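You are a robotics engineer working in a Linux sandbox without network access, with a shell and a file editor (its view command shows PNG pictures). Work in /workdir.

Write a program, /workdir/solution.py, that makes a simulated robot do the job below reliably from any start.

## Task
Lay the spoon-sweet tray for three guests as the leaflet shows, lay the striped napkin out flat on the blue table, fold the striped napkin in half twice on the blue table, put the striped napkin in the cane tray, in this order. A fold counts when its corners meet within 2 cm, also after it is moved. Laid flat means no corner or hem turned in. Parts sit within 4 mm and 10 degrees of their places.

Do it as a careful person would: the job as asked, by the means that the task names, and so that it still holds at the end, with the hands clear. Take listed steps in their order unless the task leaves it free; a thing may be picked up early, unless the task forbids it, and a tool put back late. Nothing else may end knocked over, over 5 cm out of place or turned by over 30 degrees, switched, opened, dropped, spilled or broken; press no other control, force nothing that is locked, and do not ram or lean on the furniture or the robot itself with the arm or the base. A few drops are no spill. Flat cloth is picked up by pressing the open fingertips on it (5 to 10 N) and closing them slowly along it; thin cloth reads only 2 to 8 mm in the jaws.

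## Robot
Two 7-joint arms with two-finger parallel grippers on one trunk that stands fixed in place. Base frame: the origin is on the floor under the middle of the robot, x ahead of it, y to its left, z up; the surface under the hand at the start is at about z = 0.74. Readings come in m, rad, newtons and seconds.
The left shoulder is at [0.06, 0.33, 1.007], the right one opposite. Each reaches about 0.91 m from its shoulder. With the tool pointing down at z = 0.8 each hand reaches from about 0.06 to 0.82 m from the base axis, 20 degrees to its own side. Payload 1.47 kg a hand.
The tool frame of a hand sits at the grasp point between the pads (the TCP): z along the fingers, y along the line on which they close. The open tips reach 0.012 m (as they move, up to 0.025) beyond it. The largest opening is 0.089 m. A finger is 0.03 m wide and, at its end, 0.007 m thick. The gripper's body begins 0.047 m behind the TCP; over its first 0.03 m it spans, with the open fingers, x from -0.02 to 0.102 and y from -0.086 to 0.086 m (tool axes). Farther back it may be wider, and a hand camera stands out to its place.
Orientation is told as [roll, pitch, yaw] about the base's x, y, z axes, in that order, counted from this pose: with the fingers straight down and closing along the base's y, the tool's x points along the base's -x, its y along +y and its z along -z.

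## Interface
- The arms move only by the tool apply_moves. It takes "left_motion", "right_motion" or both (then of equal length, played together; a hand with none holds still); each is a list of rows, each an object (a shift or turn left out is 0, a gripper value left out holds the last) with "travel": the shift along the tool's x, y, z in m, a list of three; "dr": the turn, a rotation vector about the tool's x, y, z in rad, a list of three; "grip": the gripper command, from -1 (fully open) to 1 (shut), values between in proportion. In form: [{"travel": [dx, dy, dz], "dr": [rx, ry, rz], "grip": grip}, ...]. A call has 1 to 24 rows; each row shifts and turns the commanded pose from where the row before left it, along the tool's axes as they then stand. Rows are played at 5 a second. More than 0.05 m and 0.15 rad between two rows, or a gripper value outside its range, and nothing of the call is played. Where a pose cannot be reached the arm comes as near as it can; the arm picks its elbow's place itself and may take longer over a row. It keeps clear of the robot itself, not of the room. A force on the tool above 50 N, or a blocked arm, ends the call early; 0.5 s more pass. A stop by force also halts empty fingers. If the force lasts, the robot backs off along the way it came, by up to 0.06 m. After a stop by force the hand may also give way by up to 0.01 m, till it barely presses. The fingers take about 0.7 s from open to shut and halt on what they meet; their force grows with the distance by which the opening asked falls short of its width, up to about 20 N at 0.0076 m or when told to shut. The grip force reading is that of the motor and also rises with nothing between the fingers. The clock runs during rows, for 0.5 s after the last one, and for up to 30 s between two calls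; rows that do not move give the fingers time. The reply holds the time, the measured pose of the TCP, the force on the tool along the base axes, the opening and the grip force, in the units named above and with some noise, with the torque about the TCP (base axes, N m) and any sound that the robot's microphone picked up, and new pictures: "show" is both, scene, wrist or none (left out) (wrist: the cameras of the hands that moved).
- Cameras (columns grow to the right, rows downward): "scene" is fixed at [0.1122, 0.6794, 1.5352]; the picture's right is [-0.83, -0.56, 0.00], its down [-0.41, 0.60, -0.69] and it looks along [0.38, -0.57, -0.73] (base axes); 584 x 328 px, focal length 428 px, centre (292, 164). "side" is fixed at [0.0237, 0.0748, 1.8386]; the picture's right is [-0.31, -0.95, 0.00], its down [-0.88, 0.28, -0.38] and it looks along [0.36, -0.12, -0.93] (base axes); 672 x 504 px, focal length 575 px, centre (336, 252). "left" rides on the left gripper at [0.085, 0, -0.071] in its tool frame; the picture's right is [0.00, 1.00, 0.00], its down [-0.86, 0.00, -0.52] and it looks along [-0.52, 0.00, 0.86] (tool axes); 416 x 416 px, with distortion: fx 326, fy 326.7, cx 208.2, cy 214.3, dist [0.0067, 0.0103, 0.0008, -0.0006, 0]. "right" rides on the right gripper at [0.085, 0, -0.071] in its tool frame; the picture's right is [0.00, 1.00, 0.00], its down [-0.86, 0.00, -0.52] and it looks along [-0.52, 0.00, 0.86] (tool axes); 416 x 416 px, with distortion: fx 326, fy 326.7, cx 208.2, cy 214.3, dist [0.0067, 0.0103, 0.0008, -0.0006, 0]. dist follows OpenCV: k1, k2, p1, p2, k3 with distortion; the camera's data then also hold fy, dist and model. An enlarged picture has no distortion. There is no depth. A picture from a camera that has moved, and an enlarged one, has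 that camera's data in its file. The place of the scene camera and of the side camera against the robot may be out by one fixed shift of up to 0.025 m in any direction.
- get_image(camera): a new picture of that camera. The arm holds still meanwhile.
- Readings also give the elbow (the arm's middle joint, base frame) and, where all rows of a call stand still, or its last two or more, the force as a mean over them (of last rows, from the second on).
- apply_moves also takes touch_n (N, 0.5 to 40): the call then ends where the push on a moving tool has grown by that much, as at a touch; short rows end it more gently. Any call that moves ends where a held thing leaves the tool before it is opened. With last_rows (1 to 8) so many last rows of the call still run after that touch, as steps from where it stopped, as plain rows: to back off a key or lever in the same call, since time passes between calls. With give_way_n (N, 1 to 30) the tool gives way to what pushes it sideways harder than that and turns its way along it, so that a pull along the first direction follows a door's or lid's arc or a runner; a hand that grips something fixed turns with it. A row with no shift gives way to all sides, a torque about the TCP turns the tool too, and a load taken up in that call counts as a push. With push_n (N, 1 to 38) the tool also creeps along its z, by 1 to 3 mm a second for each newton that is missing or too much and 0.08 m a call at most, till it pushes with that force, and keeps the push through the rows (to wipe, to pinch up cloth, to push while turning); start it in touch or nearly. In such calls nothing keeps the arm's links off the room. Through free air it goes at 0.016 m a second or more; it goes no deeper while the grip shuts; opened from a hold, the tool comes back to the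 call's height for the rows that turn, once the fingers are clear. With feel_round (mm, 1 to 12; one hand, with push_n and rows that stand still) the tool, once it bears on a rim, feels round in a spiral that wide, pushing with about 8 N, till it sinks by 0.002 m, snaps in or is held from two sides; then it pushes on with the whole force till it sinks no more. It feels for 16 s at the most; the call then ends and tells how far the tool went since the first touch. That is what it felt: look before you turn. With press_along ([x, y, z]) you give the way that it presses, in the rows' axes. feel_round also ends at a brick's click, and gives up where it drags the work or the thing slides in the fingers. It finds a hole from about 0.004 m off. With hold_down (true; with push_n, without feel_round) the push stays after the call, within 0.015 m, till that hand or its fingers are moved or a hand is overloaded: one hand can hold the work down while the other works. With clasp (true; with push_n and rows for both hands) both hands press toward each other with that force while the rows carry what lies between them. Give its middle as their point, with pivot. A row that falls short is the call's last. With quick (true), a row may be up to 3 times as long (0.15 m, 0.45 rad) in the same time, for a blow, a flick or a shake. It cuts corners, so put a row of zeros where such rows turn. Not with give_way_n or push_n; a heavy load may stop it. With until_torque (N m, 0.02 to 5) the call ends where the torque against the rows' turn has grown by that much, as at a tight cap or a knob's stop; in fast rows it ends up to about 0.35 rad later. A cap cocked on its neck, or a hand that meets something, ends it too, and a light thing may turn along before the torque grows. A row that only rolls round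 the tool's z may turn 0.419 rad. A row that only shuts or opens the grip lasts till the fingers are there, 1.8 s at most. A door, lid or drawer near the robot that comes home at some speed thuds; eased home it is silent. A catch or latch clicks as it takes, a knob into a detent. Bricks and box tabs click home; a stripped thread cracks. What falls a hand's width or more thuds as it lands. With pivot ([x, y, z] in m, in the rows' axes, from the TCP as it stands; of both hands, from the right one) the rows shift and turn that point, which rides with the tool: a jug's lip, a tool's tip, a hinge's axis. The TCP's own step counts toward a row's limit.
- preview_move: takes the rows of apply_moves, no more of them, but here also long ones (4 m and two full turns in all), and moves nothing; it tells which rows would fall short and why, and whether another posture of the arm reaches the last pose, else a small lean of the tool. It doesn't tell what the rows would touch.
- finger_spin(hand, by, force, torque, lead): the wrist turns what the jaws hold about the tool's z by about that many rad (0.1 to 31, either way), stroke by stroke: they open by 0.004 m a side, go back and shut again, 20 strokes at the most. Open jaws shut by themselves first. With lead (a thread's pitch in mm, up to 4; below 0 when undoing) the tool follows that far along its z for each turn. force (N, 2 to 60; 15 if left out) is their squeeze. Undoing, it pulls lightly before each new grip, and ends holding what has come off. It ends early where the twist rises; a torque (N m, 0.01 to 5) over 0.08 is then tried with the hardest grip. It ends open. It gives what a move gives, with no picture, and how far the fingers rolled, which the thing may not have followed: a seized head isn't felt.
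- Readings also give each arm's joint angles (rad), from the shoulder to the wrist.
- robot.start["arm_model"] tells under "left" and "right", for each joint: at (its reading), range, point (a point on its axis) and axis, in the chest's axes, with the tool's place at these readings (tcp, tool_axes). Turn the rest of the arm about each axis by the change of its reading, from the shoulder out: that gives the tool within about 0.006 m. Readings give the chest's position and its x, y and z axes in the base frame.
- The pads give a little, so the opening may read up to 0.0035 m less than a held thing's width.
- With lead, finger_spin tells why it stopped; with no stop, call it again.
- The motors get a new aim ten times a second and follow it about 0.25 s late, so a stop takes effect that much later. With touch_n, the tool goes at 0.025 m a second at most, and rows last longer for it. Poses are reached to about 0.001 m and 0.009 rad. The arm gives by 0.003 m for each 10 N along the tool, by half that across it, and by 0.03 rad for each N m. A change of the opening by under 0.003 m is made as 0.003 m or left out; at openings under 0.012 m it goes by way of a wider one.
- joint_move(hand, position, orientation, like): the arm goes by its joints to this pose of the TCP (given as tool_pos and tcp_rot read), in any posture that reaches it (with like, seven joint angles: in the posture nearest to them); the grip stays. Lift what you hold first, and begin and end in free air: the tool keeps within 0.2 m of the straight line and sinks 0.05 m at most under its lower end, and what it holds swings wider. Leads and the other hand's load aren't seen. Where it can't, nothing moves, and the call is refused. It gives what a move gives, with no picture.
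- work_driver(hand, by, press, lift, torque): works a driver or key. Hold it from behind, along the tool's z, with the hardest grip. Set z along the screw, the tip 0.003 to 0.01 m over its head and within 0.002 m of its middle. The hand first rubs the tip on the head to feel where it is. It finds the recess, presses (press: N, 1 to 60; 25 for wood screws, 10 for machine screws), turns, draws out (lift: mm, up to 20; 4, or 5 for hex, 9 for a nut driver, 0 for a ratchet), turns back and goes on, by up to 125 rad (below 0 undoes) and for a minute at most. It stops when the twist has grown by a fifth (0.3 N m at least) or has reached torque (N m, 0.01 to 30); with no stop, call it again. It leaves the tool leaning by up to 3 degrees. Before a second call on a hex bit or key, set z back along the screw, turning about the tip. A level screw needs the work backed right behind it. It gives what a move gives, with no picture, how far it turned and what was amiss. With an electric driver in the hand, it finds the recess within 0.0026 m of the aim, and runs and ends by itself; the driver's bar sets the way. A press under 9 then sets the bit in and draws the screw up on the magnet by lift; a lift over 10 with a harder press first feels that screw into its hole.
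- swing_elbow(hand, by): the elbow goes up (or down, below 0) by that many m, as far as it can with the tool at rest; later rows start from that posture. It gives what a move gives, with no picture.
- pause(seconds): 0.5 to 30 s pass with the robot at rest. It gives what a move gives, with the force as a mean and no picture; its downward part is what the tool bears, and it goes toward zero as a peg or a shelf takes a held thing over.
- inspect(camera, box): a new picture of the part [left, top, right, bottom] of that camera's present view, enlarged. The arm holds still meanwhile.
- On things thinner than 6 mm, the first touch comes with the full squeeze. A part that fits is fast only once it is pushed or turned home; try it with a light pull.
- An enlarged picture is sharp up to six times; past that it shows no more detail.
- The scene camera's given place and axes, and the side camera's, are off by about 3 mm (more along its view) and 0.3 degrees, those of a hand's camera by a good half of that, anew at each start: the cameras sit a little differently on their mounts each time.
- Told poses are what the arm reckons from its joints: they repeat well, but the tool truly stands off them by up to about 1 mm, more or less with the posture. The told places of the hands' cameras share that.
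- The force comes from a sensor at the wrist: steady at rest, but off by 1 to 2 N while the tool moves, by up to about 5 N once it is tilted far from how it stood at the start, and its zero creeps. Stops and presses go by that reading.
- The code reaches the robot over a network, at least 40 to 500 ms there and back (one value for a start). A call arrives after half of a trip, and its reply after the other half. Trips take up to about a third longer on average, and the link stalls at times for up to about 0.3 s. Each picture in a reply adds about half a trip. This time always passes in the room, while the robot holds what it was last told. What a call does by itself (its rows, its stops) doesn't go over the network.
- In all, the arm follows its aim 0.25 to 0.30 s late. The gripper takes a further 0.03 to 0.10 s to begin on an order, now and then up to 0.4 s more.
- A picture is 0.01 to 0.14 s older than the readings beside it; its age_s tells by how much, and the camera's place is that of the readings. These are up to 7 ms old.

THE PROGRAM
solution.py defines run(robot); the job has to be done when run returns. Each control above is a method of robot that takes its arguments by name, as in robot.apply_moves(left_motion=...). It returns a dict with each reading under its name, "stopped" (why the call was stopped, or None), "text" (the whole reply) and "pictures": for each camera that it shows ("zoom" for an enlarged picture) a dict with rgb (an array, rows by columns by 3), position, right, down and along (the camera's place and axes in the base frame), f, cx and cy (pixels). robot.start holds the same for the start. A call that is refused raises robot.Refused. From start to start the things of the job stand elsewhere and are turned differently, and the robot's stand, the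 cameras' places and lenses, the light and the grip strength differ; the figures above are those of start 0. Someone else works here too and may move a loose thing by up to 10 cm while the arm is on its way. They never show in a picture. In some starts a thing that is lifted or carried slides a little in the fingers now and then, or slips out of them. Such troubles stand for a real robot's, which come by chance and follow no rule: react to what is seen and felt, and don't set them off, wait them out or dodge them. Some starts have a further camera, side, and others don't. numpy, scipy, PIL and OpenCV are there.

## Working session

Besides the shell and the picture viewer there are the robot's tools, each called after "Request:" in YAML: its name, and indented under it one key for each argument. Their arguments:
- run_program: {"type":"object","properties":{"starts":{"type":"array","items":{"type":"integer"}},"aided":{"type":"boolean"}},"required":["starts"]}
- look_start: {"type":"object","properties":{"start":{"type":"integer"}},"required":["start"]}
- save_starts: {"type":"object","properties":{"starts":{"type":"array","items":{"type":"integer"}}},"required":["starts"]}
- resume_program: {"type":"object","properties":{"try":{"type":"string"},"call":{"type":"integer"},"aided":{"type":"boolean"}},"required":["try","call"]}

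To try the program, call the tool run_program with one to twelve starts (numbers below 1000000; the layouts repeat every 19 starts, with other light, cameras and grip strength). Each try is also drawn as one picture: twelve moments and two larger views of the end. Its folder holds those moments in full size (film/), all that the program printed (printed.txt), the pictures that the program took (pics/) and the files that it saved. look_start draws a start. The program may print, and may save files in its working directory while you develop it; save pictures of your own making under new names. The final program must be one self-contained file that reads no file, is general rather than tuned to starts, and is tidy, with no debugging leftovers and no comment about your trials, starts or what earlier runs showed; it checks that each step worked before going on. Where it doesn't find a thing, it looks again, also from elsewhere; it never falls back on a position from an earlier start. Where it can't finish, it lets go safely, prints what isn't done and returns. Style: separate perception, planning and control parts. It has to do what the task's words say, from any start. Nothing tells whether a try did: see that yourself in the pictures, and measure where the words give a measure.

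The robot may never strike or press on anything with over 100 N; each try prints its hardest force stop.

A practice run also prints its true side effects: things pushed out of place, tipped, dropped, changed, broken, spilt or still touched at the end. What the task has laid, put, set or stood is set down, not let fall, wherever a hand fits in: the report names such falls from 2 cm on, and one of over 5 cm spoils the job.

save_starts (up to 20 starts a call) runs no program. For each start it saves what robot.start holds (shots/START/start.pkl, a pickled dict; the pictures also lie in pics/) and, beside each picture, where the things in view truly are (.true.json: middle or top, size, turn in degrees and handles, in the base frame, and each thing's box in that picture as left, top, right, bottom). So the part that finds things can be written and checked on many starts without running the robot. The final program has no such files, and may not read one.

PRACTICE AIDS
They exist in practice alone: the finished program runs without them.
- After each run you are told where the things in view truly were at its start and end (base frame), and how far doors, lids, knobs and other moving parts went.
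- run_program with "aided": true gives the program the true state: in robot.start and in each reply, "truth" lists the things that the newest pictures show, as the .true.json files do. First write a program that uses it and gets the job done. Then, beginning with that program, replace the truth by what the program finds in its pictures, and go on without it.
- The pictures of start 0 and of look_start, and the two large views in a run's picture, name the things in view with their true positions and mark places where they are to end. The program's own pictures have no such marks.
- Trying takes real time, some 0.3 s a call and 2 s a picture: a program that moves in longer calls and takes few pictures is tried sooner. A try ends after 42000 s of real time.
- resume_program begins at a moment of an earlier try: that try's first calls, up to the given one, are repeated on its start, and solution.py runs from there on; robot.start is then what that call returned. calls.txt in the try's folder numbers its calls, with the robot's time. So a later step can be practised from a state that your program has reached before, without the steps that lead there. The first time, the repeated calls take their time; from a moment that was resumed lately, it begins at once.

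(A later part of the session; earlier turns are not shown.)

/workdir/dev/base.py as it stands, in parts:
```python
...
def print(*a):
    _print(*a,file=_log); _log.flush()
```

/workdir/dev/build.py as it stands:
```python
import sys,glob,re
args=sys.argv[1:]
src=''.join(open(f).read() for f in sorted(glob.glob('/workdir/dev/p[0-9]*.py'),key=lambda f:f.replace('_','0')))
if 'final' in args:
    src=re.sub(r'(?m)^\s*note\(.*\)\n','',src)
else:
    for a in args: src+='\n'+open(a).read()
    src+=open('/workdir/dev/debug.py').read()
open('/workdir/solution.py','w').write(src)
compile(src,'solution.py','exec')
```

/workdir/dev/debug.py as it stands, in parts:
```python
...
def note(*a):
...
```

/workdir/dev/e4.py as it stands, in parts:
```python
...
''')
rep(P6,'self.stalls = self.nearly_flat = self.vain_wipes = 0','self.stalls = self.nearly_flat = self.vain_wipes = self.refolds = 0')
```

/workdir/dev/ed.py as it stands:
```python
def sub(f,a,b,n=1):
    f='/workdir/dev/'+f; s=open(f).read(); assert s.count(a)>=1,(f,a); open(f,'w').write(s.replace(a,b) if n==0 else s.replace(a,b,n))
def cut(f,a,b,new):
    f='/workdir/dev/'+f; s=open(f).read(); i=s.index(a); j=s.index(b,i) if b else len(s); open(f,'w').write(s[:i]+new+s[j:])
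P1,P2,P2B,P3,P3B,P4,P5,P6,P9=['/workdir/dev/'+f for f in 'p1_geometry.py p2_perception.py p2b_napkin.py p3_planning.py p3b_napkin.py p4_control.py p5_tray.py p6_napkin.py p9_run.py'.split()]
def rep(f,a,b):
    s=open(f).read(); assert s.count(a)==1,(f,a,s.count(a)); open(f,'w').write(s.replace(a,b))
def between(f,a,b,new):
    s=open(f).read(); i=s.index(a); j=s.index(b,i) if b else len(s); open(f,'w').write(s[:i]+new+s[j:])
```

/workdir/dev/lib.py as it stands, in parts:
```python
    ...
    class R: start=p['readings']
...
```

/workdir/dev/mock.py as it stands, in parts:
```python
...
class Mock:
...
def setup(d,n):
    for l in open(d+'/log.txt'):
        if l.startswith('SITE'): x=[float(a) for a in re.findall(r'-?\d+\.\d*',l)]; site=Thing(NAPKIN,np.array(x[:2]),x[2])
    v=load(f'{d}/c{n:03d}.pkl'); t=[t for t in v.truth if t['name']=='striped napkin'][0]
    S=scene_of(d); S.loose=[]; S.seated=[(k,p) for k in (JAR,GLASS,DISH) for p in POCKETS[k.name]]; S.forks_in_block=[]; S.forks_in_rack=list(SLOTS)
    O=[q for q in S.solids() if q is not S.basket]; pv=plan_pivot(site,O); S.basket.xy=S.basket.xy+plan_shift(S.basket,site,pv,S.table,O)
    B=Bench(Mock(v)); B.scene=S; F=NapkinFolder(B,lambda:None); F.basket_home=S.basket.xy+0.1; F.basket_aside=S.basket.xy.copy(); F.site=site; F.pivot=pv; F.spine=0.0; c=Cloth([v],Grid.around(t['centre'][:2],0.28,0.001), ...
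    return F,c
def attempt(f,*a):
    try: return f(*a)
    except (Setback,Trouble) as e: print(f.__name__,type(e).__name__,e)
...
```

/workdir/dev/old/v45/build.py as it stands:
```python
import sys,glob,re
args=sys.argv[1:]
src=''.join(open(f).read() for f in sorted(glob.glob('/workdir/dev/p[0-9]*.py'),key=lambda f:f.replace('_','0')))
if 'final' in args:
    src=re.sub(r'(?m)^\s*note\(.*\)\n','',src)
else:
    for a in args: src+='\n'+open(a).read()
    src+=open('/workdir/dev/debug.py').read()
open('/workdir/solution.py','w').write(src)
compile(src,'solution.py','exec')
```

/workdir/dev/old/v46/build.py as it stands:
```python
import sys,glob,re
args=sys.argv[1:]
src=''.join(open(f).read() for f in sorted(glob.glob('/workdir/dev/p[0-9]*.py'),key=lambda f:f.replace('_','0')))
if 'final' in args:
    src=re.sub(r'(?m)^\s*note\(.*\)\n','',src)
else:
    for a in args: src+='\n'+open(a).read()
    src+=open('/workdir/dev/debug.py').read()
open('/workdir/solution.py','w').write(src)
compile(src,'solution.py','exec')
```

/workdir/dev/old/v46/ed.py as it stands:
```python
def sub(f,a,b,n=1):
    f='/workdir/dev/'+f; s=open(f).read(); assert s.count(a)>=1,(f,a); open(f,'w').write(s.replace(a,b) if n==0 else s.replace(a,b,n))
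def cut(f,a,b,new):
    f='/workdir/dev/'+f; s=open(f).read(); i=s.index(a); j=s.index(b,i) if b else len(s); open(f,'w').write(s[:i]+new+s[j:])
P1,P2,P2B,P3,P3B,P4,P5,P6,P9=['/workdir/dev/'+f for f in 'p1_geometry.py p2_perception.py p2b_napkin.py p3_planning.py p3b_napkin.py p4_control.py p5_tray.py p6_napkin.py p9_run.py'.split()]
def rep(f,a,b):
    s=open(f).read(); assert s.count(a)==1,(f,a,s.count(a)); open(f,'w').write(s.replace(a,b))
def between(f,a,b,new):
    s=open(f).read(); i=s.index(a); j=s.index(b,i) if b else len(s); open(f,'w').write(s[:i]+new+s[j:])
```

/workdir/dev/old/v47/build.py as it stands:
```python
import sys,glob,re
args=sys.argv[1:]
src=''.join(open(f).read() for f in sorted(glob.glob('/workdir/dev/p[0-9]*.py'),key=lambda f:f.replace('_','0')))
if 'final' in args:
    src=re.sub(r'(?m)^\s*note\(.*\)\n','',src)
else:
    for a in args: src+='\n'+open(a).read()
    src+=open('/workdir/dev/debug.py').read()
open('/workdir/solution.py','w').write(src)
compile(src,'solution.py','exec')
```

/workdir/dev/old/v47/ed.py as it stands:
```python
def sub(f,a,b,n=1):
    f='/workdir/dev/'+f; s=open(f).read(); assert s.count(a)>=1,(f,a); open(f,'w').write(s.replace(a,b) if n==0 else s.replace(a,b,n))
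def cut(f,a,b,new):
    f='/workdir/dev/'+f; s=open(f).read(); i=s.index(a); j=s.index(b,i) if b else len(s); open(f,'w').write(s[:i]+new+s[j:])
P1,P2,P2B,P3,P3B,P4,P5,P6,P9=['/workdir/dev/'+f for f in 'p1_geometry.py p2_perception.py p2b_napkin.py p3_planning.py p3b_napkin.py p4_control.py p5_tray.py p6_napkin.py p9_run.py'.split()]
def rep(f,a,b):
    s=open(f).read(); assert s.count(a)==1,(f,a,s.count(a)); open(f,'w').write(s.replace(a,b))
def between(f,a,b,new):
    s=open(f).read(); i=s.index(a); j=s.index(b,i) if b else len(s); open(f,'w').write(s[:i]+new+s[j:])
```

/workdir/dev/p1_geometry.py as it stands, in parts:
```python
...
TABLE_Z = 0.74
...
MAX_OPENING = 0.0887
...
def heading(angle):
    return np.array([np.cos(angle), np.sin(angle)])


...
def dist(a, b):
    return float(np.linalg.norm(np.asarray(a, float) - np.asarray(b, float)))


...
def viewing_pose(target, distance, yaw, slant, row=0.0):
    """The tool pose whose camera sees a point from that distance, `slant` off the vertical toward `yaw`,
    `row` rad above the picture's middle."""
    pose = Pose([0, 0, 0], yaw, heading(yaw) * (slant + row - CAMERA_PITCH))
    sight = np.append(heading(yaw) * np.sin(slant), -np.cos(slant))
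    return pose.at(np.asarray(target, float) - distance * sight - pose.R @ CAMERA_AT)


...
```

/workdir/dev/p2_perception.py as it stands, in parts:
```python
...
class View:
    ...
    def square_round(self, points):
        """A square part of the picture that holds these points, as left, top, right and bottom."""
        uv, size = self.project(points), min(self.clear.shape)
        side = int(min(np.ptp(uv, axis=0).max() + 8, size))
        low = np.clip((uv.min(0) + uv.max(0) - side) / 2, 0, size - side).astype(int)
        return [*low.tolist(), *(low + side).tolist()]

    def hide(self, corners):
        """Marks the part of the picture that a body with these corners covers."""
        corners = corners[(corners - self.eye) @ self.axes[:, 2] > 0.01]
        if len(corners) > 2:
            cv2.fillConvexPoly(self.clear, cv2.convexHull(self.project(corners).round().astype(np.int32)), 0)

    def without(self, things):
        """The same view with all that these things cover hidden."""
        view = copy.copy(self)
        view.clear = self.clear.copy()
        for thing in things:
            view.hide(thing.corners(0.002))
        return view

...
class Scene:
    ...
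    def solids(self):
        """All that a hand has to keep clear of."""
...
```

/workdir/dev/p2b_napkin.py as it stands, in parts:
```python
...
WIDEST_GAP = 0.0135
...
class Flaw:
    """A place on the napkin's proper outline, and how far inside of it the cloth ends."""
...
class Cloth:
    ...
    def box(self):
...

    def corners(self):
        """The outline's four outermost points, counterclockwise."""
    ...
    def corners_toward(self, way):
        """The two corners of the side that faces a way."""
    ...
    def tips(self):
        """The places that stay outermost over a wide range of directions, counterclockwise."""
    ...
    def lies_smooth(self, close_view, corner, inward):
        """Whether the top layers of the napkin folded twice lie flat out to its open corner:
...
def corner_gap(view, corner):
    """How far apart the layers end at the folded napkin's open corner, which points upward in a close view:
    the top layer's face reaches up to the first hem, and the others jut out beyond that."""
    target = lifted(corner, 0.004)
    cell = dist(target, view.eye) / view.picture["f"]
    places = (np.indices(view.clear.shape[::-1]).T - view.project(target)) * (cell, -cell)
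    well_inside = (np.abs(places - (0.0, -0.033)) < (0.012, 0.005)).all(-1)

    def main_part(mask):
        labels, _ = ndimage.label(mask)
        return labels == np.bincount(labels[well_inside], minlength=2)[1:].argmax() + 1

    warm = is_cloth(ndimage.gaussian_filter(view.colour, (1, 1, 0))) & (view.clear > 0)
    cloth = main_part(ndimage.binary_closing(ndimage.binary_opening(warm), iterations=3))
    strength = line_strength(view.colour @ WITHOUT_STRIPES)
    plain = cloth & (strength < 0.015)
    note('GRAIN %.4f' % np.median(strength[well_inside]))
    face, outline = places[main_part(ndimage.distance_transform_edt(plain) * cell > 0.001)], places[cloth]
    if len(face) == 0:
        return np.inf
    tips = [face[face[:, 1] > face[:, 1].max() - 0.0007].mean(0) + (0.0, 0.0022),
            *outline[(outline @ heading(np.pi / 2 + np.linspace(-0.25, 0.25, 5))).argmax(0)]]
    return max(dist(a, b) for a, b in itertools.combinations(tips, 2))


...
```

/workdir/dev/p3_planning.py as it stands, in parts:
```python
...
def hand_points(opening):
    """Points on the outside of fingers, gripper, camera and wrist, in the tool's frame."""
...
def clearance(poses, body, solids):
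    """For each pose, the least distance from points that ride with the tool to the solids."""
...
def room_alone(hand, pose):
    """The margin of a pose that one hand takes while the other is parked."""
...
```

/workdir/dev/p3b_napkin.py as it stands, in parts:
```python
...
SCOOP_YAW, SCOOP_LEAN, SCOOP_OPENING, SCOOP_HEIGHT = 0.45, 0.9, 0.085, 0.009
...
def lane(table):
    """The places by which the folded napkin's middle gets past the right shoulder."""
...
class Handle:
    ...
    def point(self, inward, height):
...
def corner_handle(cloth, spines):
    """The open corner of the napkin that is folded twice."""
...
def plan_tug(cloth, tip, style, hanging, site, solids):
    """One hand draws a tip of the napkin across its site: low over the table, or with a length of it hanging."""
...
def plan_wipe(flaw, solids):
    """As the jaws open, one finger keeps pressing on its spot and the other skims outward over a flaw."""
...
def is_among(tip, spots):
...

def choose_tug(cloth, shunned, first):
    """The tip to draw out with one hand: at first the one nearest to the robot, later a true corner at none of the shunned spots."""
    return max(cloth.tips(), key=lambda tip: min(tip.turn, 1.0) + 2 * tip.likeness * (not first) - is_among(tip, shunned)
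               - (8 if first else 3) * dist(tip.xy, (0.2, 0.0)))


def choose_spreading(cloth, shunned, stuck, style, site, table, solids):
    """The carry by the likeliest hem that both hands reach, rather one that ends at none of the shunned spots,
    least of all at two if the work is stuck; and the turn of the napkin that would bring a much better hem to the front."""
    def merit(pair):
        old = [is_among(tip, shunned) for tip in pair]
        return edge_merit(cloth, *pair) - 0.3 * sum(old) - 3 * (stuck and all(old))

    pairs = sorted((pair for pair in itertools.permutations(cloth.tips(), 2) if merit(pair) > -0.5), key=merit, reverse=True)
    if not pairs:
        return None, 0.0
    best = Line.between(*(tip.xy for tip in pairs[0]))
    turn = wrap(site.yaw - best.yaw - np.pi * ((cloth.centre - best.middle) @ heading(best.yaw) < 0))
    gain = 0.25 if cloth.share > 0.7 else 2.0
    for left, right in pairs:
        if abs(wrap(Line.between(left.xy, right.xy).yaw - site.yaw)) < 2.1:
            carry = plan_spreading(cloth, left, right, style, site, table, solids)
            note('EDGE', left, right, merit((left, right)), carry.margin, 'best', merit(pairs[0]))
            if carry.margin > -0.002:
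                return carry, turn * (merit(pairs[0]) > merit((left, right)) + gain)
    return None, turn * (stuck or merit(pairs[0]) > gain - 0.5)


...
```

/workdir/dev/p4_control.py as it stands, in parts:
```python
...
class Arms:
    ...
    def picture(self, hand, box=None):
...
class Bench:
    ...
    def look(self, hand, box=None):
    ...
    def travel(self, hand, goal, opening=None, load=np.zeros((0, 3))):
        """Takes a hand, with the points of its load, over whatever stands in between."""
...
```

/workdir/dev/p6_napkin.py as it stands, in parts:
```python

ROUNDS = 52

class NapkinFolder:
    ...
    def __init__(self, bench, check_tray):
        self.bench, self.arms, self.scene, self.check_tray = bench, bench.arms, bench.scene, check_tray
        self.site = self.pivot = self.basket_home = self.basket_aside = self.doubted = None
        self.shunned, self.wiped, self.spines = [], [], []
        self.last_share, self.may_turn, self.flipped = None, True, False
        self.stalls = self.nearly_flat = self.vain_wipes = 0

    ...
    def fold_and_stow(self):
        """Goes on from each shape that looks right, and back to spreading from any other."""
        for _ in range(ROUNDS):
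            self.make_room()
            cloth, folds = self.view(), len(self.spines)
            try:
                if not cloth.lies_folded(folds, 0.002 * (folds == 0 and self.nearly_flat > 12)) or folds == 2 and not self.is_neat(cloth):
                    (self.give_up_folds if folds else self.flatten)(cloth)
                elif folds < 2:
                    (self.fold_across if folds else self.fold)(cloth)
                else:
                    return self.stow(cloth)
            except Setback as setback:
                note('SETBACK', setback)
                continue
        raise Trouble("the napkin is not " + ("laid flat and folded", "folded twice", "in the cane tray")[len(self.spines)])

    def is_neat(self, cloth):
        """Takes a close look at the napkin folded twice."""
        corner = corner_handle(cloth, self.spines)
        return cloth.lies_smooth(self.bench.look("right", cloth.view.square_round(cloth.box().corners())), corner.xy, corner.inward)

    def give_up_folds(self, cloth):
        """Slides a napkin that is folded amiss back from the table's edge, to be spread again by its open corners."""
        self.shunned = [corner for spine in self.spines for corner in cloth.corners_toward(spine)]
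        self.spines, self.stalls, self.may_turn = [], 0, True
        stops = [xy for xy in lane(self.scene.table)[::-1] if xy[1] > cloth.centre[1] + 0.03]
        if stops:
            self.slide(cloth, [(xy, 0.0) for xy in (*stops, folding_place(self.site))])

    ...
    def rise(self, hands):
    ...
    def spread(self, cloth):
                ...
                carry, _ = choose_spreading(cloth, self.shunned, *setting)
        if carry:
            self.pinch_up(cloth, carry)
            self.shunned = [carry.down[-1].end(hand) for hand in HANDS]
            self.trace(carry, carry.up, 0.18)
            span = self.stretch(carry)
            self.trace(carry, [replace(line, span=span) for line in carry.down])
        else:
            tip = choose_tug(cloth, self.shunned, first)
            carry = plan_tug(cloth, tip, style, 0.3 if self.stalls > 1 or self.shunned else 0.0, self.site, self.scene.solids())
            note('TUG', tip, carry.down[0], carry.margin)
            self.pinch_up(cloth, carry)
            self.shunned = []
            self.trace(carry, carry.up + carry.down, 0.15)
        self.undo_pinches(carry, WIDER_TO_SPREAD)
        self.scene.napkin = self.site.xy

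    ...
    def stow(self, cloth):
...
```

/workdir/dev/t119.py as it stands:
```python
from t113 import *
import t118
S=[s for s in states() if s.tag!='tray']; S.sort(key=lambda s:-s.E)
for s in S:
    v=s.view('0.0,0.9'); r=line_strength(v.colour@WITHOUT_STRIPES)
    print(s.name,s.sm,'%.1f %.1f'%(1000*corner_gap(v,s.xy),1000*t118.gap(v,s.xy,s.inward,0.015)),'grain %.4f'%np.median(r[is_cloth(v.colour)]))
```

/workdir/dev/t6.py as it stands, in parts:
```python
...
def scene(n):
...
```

```bash
cd /workdir/dev && cat > e2.py <<'EOF'
from ed import *
rep(P2B,'''    plain = cloth & (strength < 0.015)
    note('GRAIN %.4f' % np.median(strength[well_inside]))
''','''    plain = cloth & (strength < max(0.015, 3.2 * np.median(strength[well_inside])))
''')
rep(P2B,'np.linspace(-0.25, 0.25, 5)','np.linspace(-0.22, 0.22, 5)')
rep(P2,'''    def hide(self, corners):''','''    def middle_square(self, angle):
        """The part of the picture within an angle of its middle."""
        column, row, half = round(self.picture["cx"]), round(self.picture["cy"]), round(self.picture["f"] * angle)
        return [column - half, row - half, column + half, row + half]

    def hide(self, corners):''')
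between(P3B,'def choose_tug(','def choose_spreading(','''def choose_tug(cloth, shunned, first, *setting):
    """The tug at the best tip that leaves the hand room: at first the tip nearest to the robot,
    later a true corner at none of the shunned spots."""
    def merit(tip):
        return min(tip.turn, 1.0) + 2 * tip.likeness * (not first) - is_among(tip, shunned) - (8 if first else 3) * dist(tip.xy, (0.2, 0.0))

    carries = []
    for tip in sorted(cloth.tips(), key=merit, reverse=True):
        carries.append(plan_tug(cloth, tip, *setting))
        if carries[-1].margin > 0.001:
            break
    return max(carries, key=lambda carry: carry.margin)


''')
rep(P6,'''            tip = choose_tug(cloth, self.shunned, first)
            carry = plan_tug(cloth, tip, style, 0.3 if self.stalls > 1 or self.shunned else 0.0, self.site, self.scene.solids())
            note('TUG', tip, carry.down[0], carry.margin)
''','''            hanging = 0.3 if self.stalls > 1 or self.shunned else 0.0
            carry = choose_tug(cloth, self.shunned, first, style, hanging, self.site, self.scene.solids())
            note('TUG', carry.down[0], carry.margin)
''')
rep(P6,'ROUNDS = 52','ROUNDS = 100')
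rep(P6,'self.stalls = self.nearly_flat = self.vain_wipes = 0','self.stalls = self.nearly_flat = self.vain_wipes = self.refolds = 0')
rep(P6,'not self.is_neat(cloth):','not self.is_smooth(cloth):')
rep(P6,'''                else:
                    return self.stow(cloth)
''','''                elif not self.corners_meet(cloth):
                    self.mend_corner(cloth)
                else:
                    return self.stow(cloth)
''')
between(P6,'    def is_neat(','        stops = [xy for xy in lane(self.scene.table)[::-1]','''    def is_smooth(self, cloth):
        """Takes a close look at the napkin folded twice."""
        corner = corner_handle(cloth, self.spines)
        return cloth.lies_smooth(self.bench.look("right", cloth.view.square_round(cloth.box().corners())), corner.xy, corner.inward)

    def corners_meet(self, cloth):
        """Looks into the open corner at a slant. The reserve that is asked for shrinks with each new folding."""
        corner = corner_handle(cloth, self.spines)
        self.bench.travel("right", viewing_pose(corner.point(0.012, 0.006), 0.22, corner.inward, 0.9), MAX_OPENING)
        view = self.bench.look("right", cloth.view.middle_square(0.2)).without(self.scene.solids())
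        self.rise(["right"])
        note('GAP %.1f' % (1000 * corner_gap(view, corner.xy)), self.arms.robot.n)
        return corner_gap(view, corner.xy) < WIDEST_GAP + 0.001 * self.refolds

    def mend_corner(self, cloth):
        """Wipes out over the open corner; where that has not helped, the napkin is folded anew."""
        corner = corner_handle(cloth, self.spines)
        flaw = Flaw(corner.xy, -heading(corner.inward), 0.0)
        wipe = plan_wipe(flaw, self.scene.solids())
        if wipe.margin > 0 and not self.wiped:
            return self.wipe(cloth, flaw, wipe)
        self.refolds += 1
        self.give_up_folds(cloth)

    def give_up_folds(self, cloth):
        """Slides a napkin that is folded amiss back from the table's edge, to be spread again by its open corners."""
        self.shunned = [corner for spine in self.spines for corner in cloth.corners_toward(spine)]
        self.spines, self.wiped, self.stalls, self.may_turn = [], [], 0, True
''')
EOF
PYTHONPATH=. python e2.py; cat > t120.py <<'EOF'
# mock check of the corner look and wipe on the twice-folded states of run 076
from mock import *
Mock.inspect=lambda s,camera,box:(print(box,[type(b) for b in box][0]),{'pictures':{'zoom':s.v.picture}})[1]
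for s,n in ((323,188),(330,253),(331,242),(335,132),(341,666),(343,590),(345,220),(357,414),(358,146),(370,459),(371,254),(372,188)):
    F,c=setup('/workdir/runs/076_start%d'%s,n)[:2]
    F.spines=[SCOOP_YAW-np.pi/2,SCOOP_YAW+np.pi]; k=corner_handle(c,F.spines); p=viewing_pose(k.point(0.012,0.006),0.22,k.inward,0.9); body=hand_points(MAX_OPENING)
    print(s,k.xy,k.inward,'room %.3f clear %.3f low %.3f'%(room_alone('right',p),clearance([p],body,F.scene.solids())[0],(p.p+body@p.R.T)[:,2].min()-TABLE_Z), 'wipe',plan_wipe(Flaw(k.xy,-heading(k.inward),0),F.scene.solids()).margin)
    F.corners_meet(c); attempt(F.mend_corner,c); attempt(F.mend_corner,c)
EOF
OMP_NUM_THREADS=1 python t120.py 2>&1 | cut -c1-170; OMP_NUM_THREADS=1 python mock.py 2>&1 | tail -15 | cut -c1-170
```

```text
323 [ 0.4531 -0.4035] -1.928459260666702 room 0.075 clear 0.134 low 0.089 wipe 0.023605607113110508
[143, 149, 273, 279] <class 'int'>
GAP 96.0 2
WIPE right Flaw(xy=array([ 0.4531, -0.4035]), outward=array([0.3501, 0.9367]), depth=0.0) 0.023605607113110508
TURN right 0.0 0.014030816255031381
330 [ 0.5522 -0.407 ] -1.8766746591918426 room 0.083 clear 0.095 low 0.089 wipe 0.03739601511444334
[143, 149, 273, 279] <class 'int'>
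GAP 51.5 2
WIPE right Flaw(xy=array([ 0.5522, -0.407 ]), outward=array([0.3011, 0.9536]), depth=0.0) 0.03739601511444334
TURN right 0.0 0.02266960429333098
331 [ 0.559  -0.3754] -1.9130920555181314 room 0.088 clear 0.067 low 0.089 wipe 0.036958829522880585
[143, 149, 273, 279] <class 'int'>
GAP 222.0 2
WIPE right Flaw(xy=array([ 0.559 , -0.3754]), outward=array([0.3357, 0.942 ]), depth=0.0) 0.036958829522880585
TURN right 0.0 0.02083105763840747
335 [ 0.5022 -0.3763] -1.8678605946690892 room 0.079 clear 0.077 low 0.089 wipe 0.024420927824623025
[143, 149, 273, 279] <class 'int'>
GAP 224.3 2
WIPE right Flaw(xy=array([ 0.5022, -0.3763]), outward=array([0.2927, 0.9562]), depth=0.0) 0.024420927824623025
TURN right 0.0 0.01736302102198844
341 [ 0.4958 -0.4012] -1.8925468995516328 room 0.077 clear 0.147 low 0.089 wipe 0.028933155543453538
[143, 149, 273, 279] <class 'int'>
GAP 87.4 2
WIPE right Flaw(xy=array([ 0.4958, -0.4012]), outward=array([0.3162, 0.9487]), depth=0.0) 0.028933155543453538
TURN right 0.0 0.01736302102198844
343 [ 0.5475 -0.4111] -1.9200990986622386 room 0.084 clear 0.077 low 0.089 wipe 0.03645719076683308
[143, 149, 273, 279] <class 'int'>
GAP 261.3 2
WIPE right Flaw(xy=array([ 0.5475, -0.4111]), outward=array([0.3422, 0.9396]), depth=0.0) 0.03645719076683308
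TURN right 0.0 0.022211161913956924
345 [ 0.5109 -0.3993] -1.9122483660847938 room 0.080 clear 0.077 low 0.089 wipe 0.03071926201505599
[143, 149, 273, 279] <class 'int'>
GAP 213.3 2
WIPE right Flaw(xy=array([ 0.5109, -0.3993]), outward=array([0.3349, 0.9423]), depth=0.0) 0.03071926201505599
TURN right 0.0 0.017276227425992104
357 [ 0.5517 -0.409 ] -1.92310490871607 room 0.085 clear 0.136 low 0.089 wipe 0.03699179405757916
[143, 149, 273, 279] <class 'int'>
GAP 82.7 2
WIPE right Flaw(xy=array([ 0.5517, -0.409 ]), outward=array([0.3451, 0.9386]), depth=0.0) 0.03699179405757916
TURN right 0.0 0.02255427290019904
358 [ 0.5036 -0.4042] -1.89254613389282 room 0.078 clear 0.074 low 0.089 wipe 0.01855560309248276
[143, 149, 273, 279] <class 'int'>
GAP 217.5 2
WIPE right Flaw(xy=array([ 0.5036, -0.4042]), outward=array([0.3162, 0.9487]), depth=0.0) 0.01855560309248276
TURN right 0.0 0.017276227425992104
370 [ 0.4387 -0.3982] -1.829802158479094 room 0.071 clear 0.120 low 0.089 wipe 0.022561409517047284
[143, 149, 273, 279] <class 'int'>
GAP 11.6 2
WIPE right Flaw(xy=array([ 0.4387, -0.3982]), outward=array([0.2561, 0.9666]), depth=0.0) 0.022561409517047284
TURN right 0.0 0.013193332993874757
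371 [ 0.3975 -0.4074] -1.8880628020662125 room 0.071 clear 0.117 low 0.089 wipe 0.01871258823793299
[143, 149, 273, 279] <class 'int'>
GAP 181.0 2
WIPE right Flaw(xy=array([ 0.3975, -0.4074]), outward=array([0.312 , 0.9501]), depth=0.0) 0.01871258823793299
TURN right 0.0 0.013193332993874757
372 [ 0.4056 -0.4054] -1.9243381520378586 room 0.072 clear 1.000 low 0.089 wipe 0.019075947904728913
[143, 149, 273, 279] <class 'int'>
GAP 22.9 2
WIPE right Flaw(xy=array([ 0.4056, -0.4054]), outward=array([0.3462, 0.9382]), depth=0.0) 0.019075947904728913
TURN right 0.0 0.013193332993874757
TURN right -2.647341117856929 -0.43735452162372557
fold_across Setback it does not lie ready at the table's edge
SCOOP 2.0
[-1.1207963267948966, 3.5915926535897933] 0.007392056506911104
SCOOP 4.0
STOW <lib.Pose object at 0x7f836012f690> -0.044015253300348056
stow Setback it does not lie folded in the cane tray
SCOOP 0.0
SCOOP 0.0
SCOOP 0.0
stow Setback the jaws missed it
PINCH r4.0 0.026565307569161534 Style(opening=0.05, push=10, cover=1.0, inset=0.0, turn=0.0)
RIM 0.004 [0.05 0.05]
SITE [ 0.488 -0.096] -1.1102230246251565e-16
ok
```

```bash
cd /workdir/dev && OMP_NUM_THREADS=1 python t119.py | awk '{print $1,$2,$3,$8}' | paste - - - - ; python build.py final && cp ../solution.py old/final_080.py && mkdir -p old/v52 && cp p[0-9]*.py old/v52/ && wc ../solution.py && grep -n "note(\|print(\|open(" ../solution.py; awk 'length>140' ../solution.py; python -m pyflakes ../solution.py 2>&1 | head; df -h /workdir | tail -1
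```

```text
362 tw480 E31 22.0	362 wi510 E26 22.2	362 tw304 E21 21.2	372 tw245 E20 17.1
362 wi335 E18 16.8	323 tw558 E17 13.0	331 tw511 E17 11.9	345 tw156 E17 4.4
331 wi542 E16 11.4	323 wi589 E16 11.4	345 wi187 E16 4.5	371 tw203 E16 16.1
372 wi276 E15 12.4	331 wi230 E15 4.5	323 tw152 E15 4.8	323 wi183 E15 3.7
323 wi399 E15 14.3	323 tw368 E14 13.6	330 tw440 E14 14.1	371 wi234 E14 14.5
366 tw225 E13 13.8	372 tw524 E13 11.6	345 tw499 E13 12.3	331 tw198 E13 6.1
365 tw270 E13 10.6	345 tw368 E12 6.2	365 wi301 E12 10.1	372 wi555 E11 10.3
370 tw268 E11 9.4	365 tw534 E11 5.0	366 wi254 E11 11.4	345 wi530 E11 11.2
330 tw162 E10 8.9	335 tw409 E10 1.4	358 tw180 E10 8.7	358 tw441 E9 9.0
330 wi472 E9 9.7	335 tw250 E9 9.8	366 tw412 E9 8.9	
  2690  16294 139775 ../solution.py
1382:    def shift_to_open(self, hand, pose, wider):
1422:        opened = poses[-1].moved(pinch.shift_to_open(hand, poses[-1], WIDER_TO_SPREAD))
2459:        shifts = {hand: pinch.shift_to_open(hand, self.arms.pose(hand), wider) for hand, pinch in carry.pinches.items()}
2688:        print(f"Not done: {', and '.join(steps)} ({trouble}).")
        return (min(*(reach_margin("right", end) for end in ends), 0.04) - 0.03 * abs(unit(pose.xy - basket.xy) @ turn2(np.pi / 2) @ unit(shift))
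            ((-0.022, 0.07), (-0.022, -0.045), (under, -0.045), (under, -0.002), (under + 0.0028, handle.heave), (handle.bite, SCOOP_HEIGHT))]
        self.arms.go("right", *(pose.moved(-back * unit(pose.lean), up) for back, up in ((0.022, 0.012), (0.05, 0.03), (0.06, 0.08))), speed=0.06)
        hanging = Thing(Kind("napkin", (0.1, 0.025), 0.0, HANGING_DIAGONAL + 0.03), pose.xy, pose.yaw, pose.height - HANGING_DIAGONAL - 0.03)
python3.13: No module named pyflakes
/dev/vda        252G   19G   63G  23% /
```

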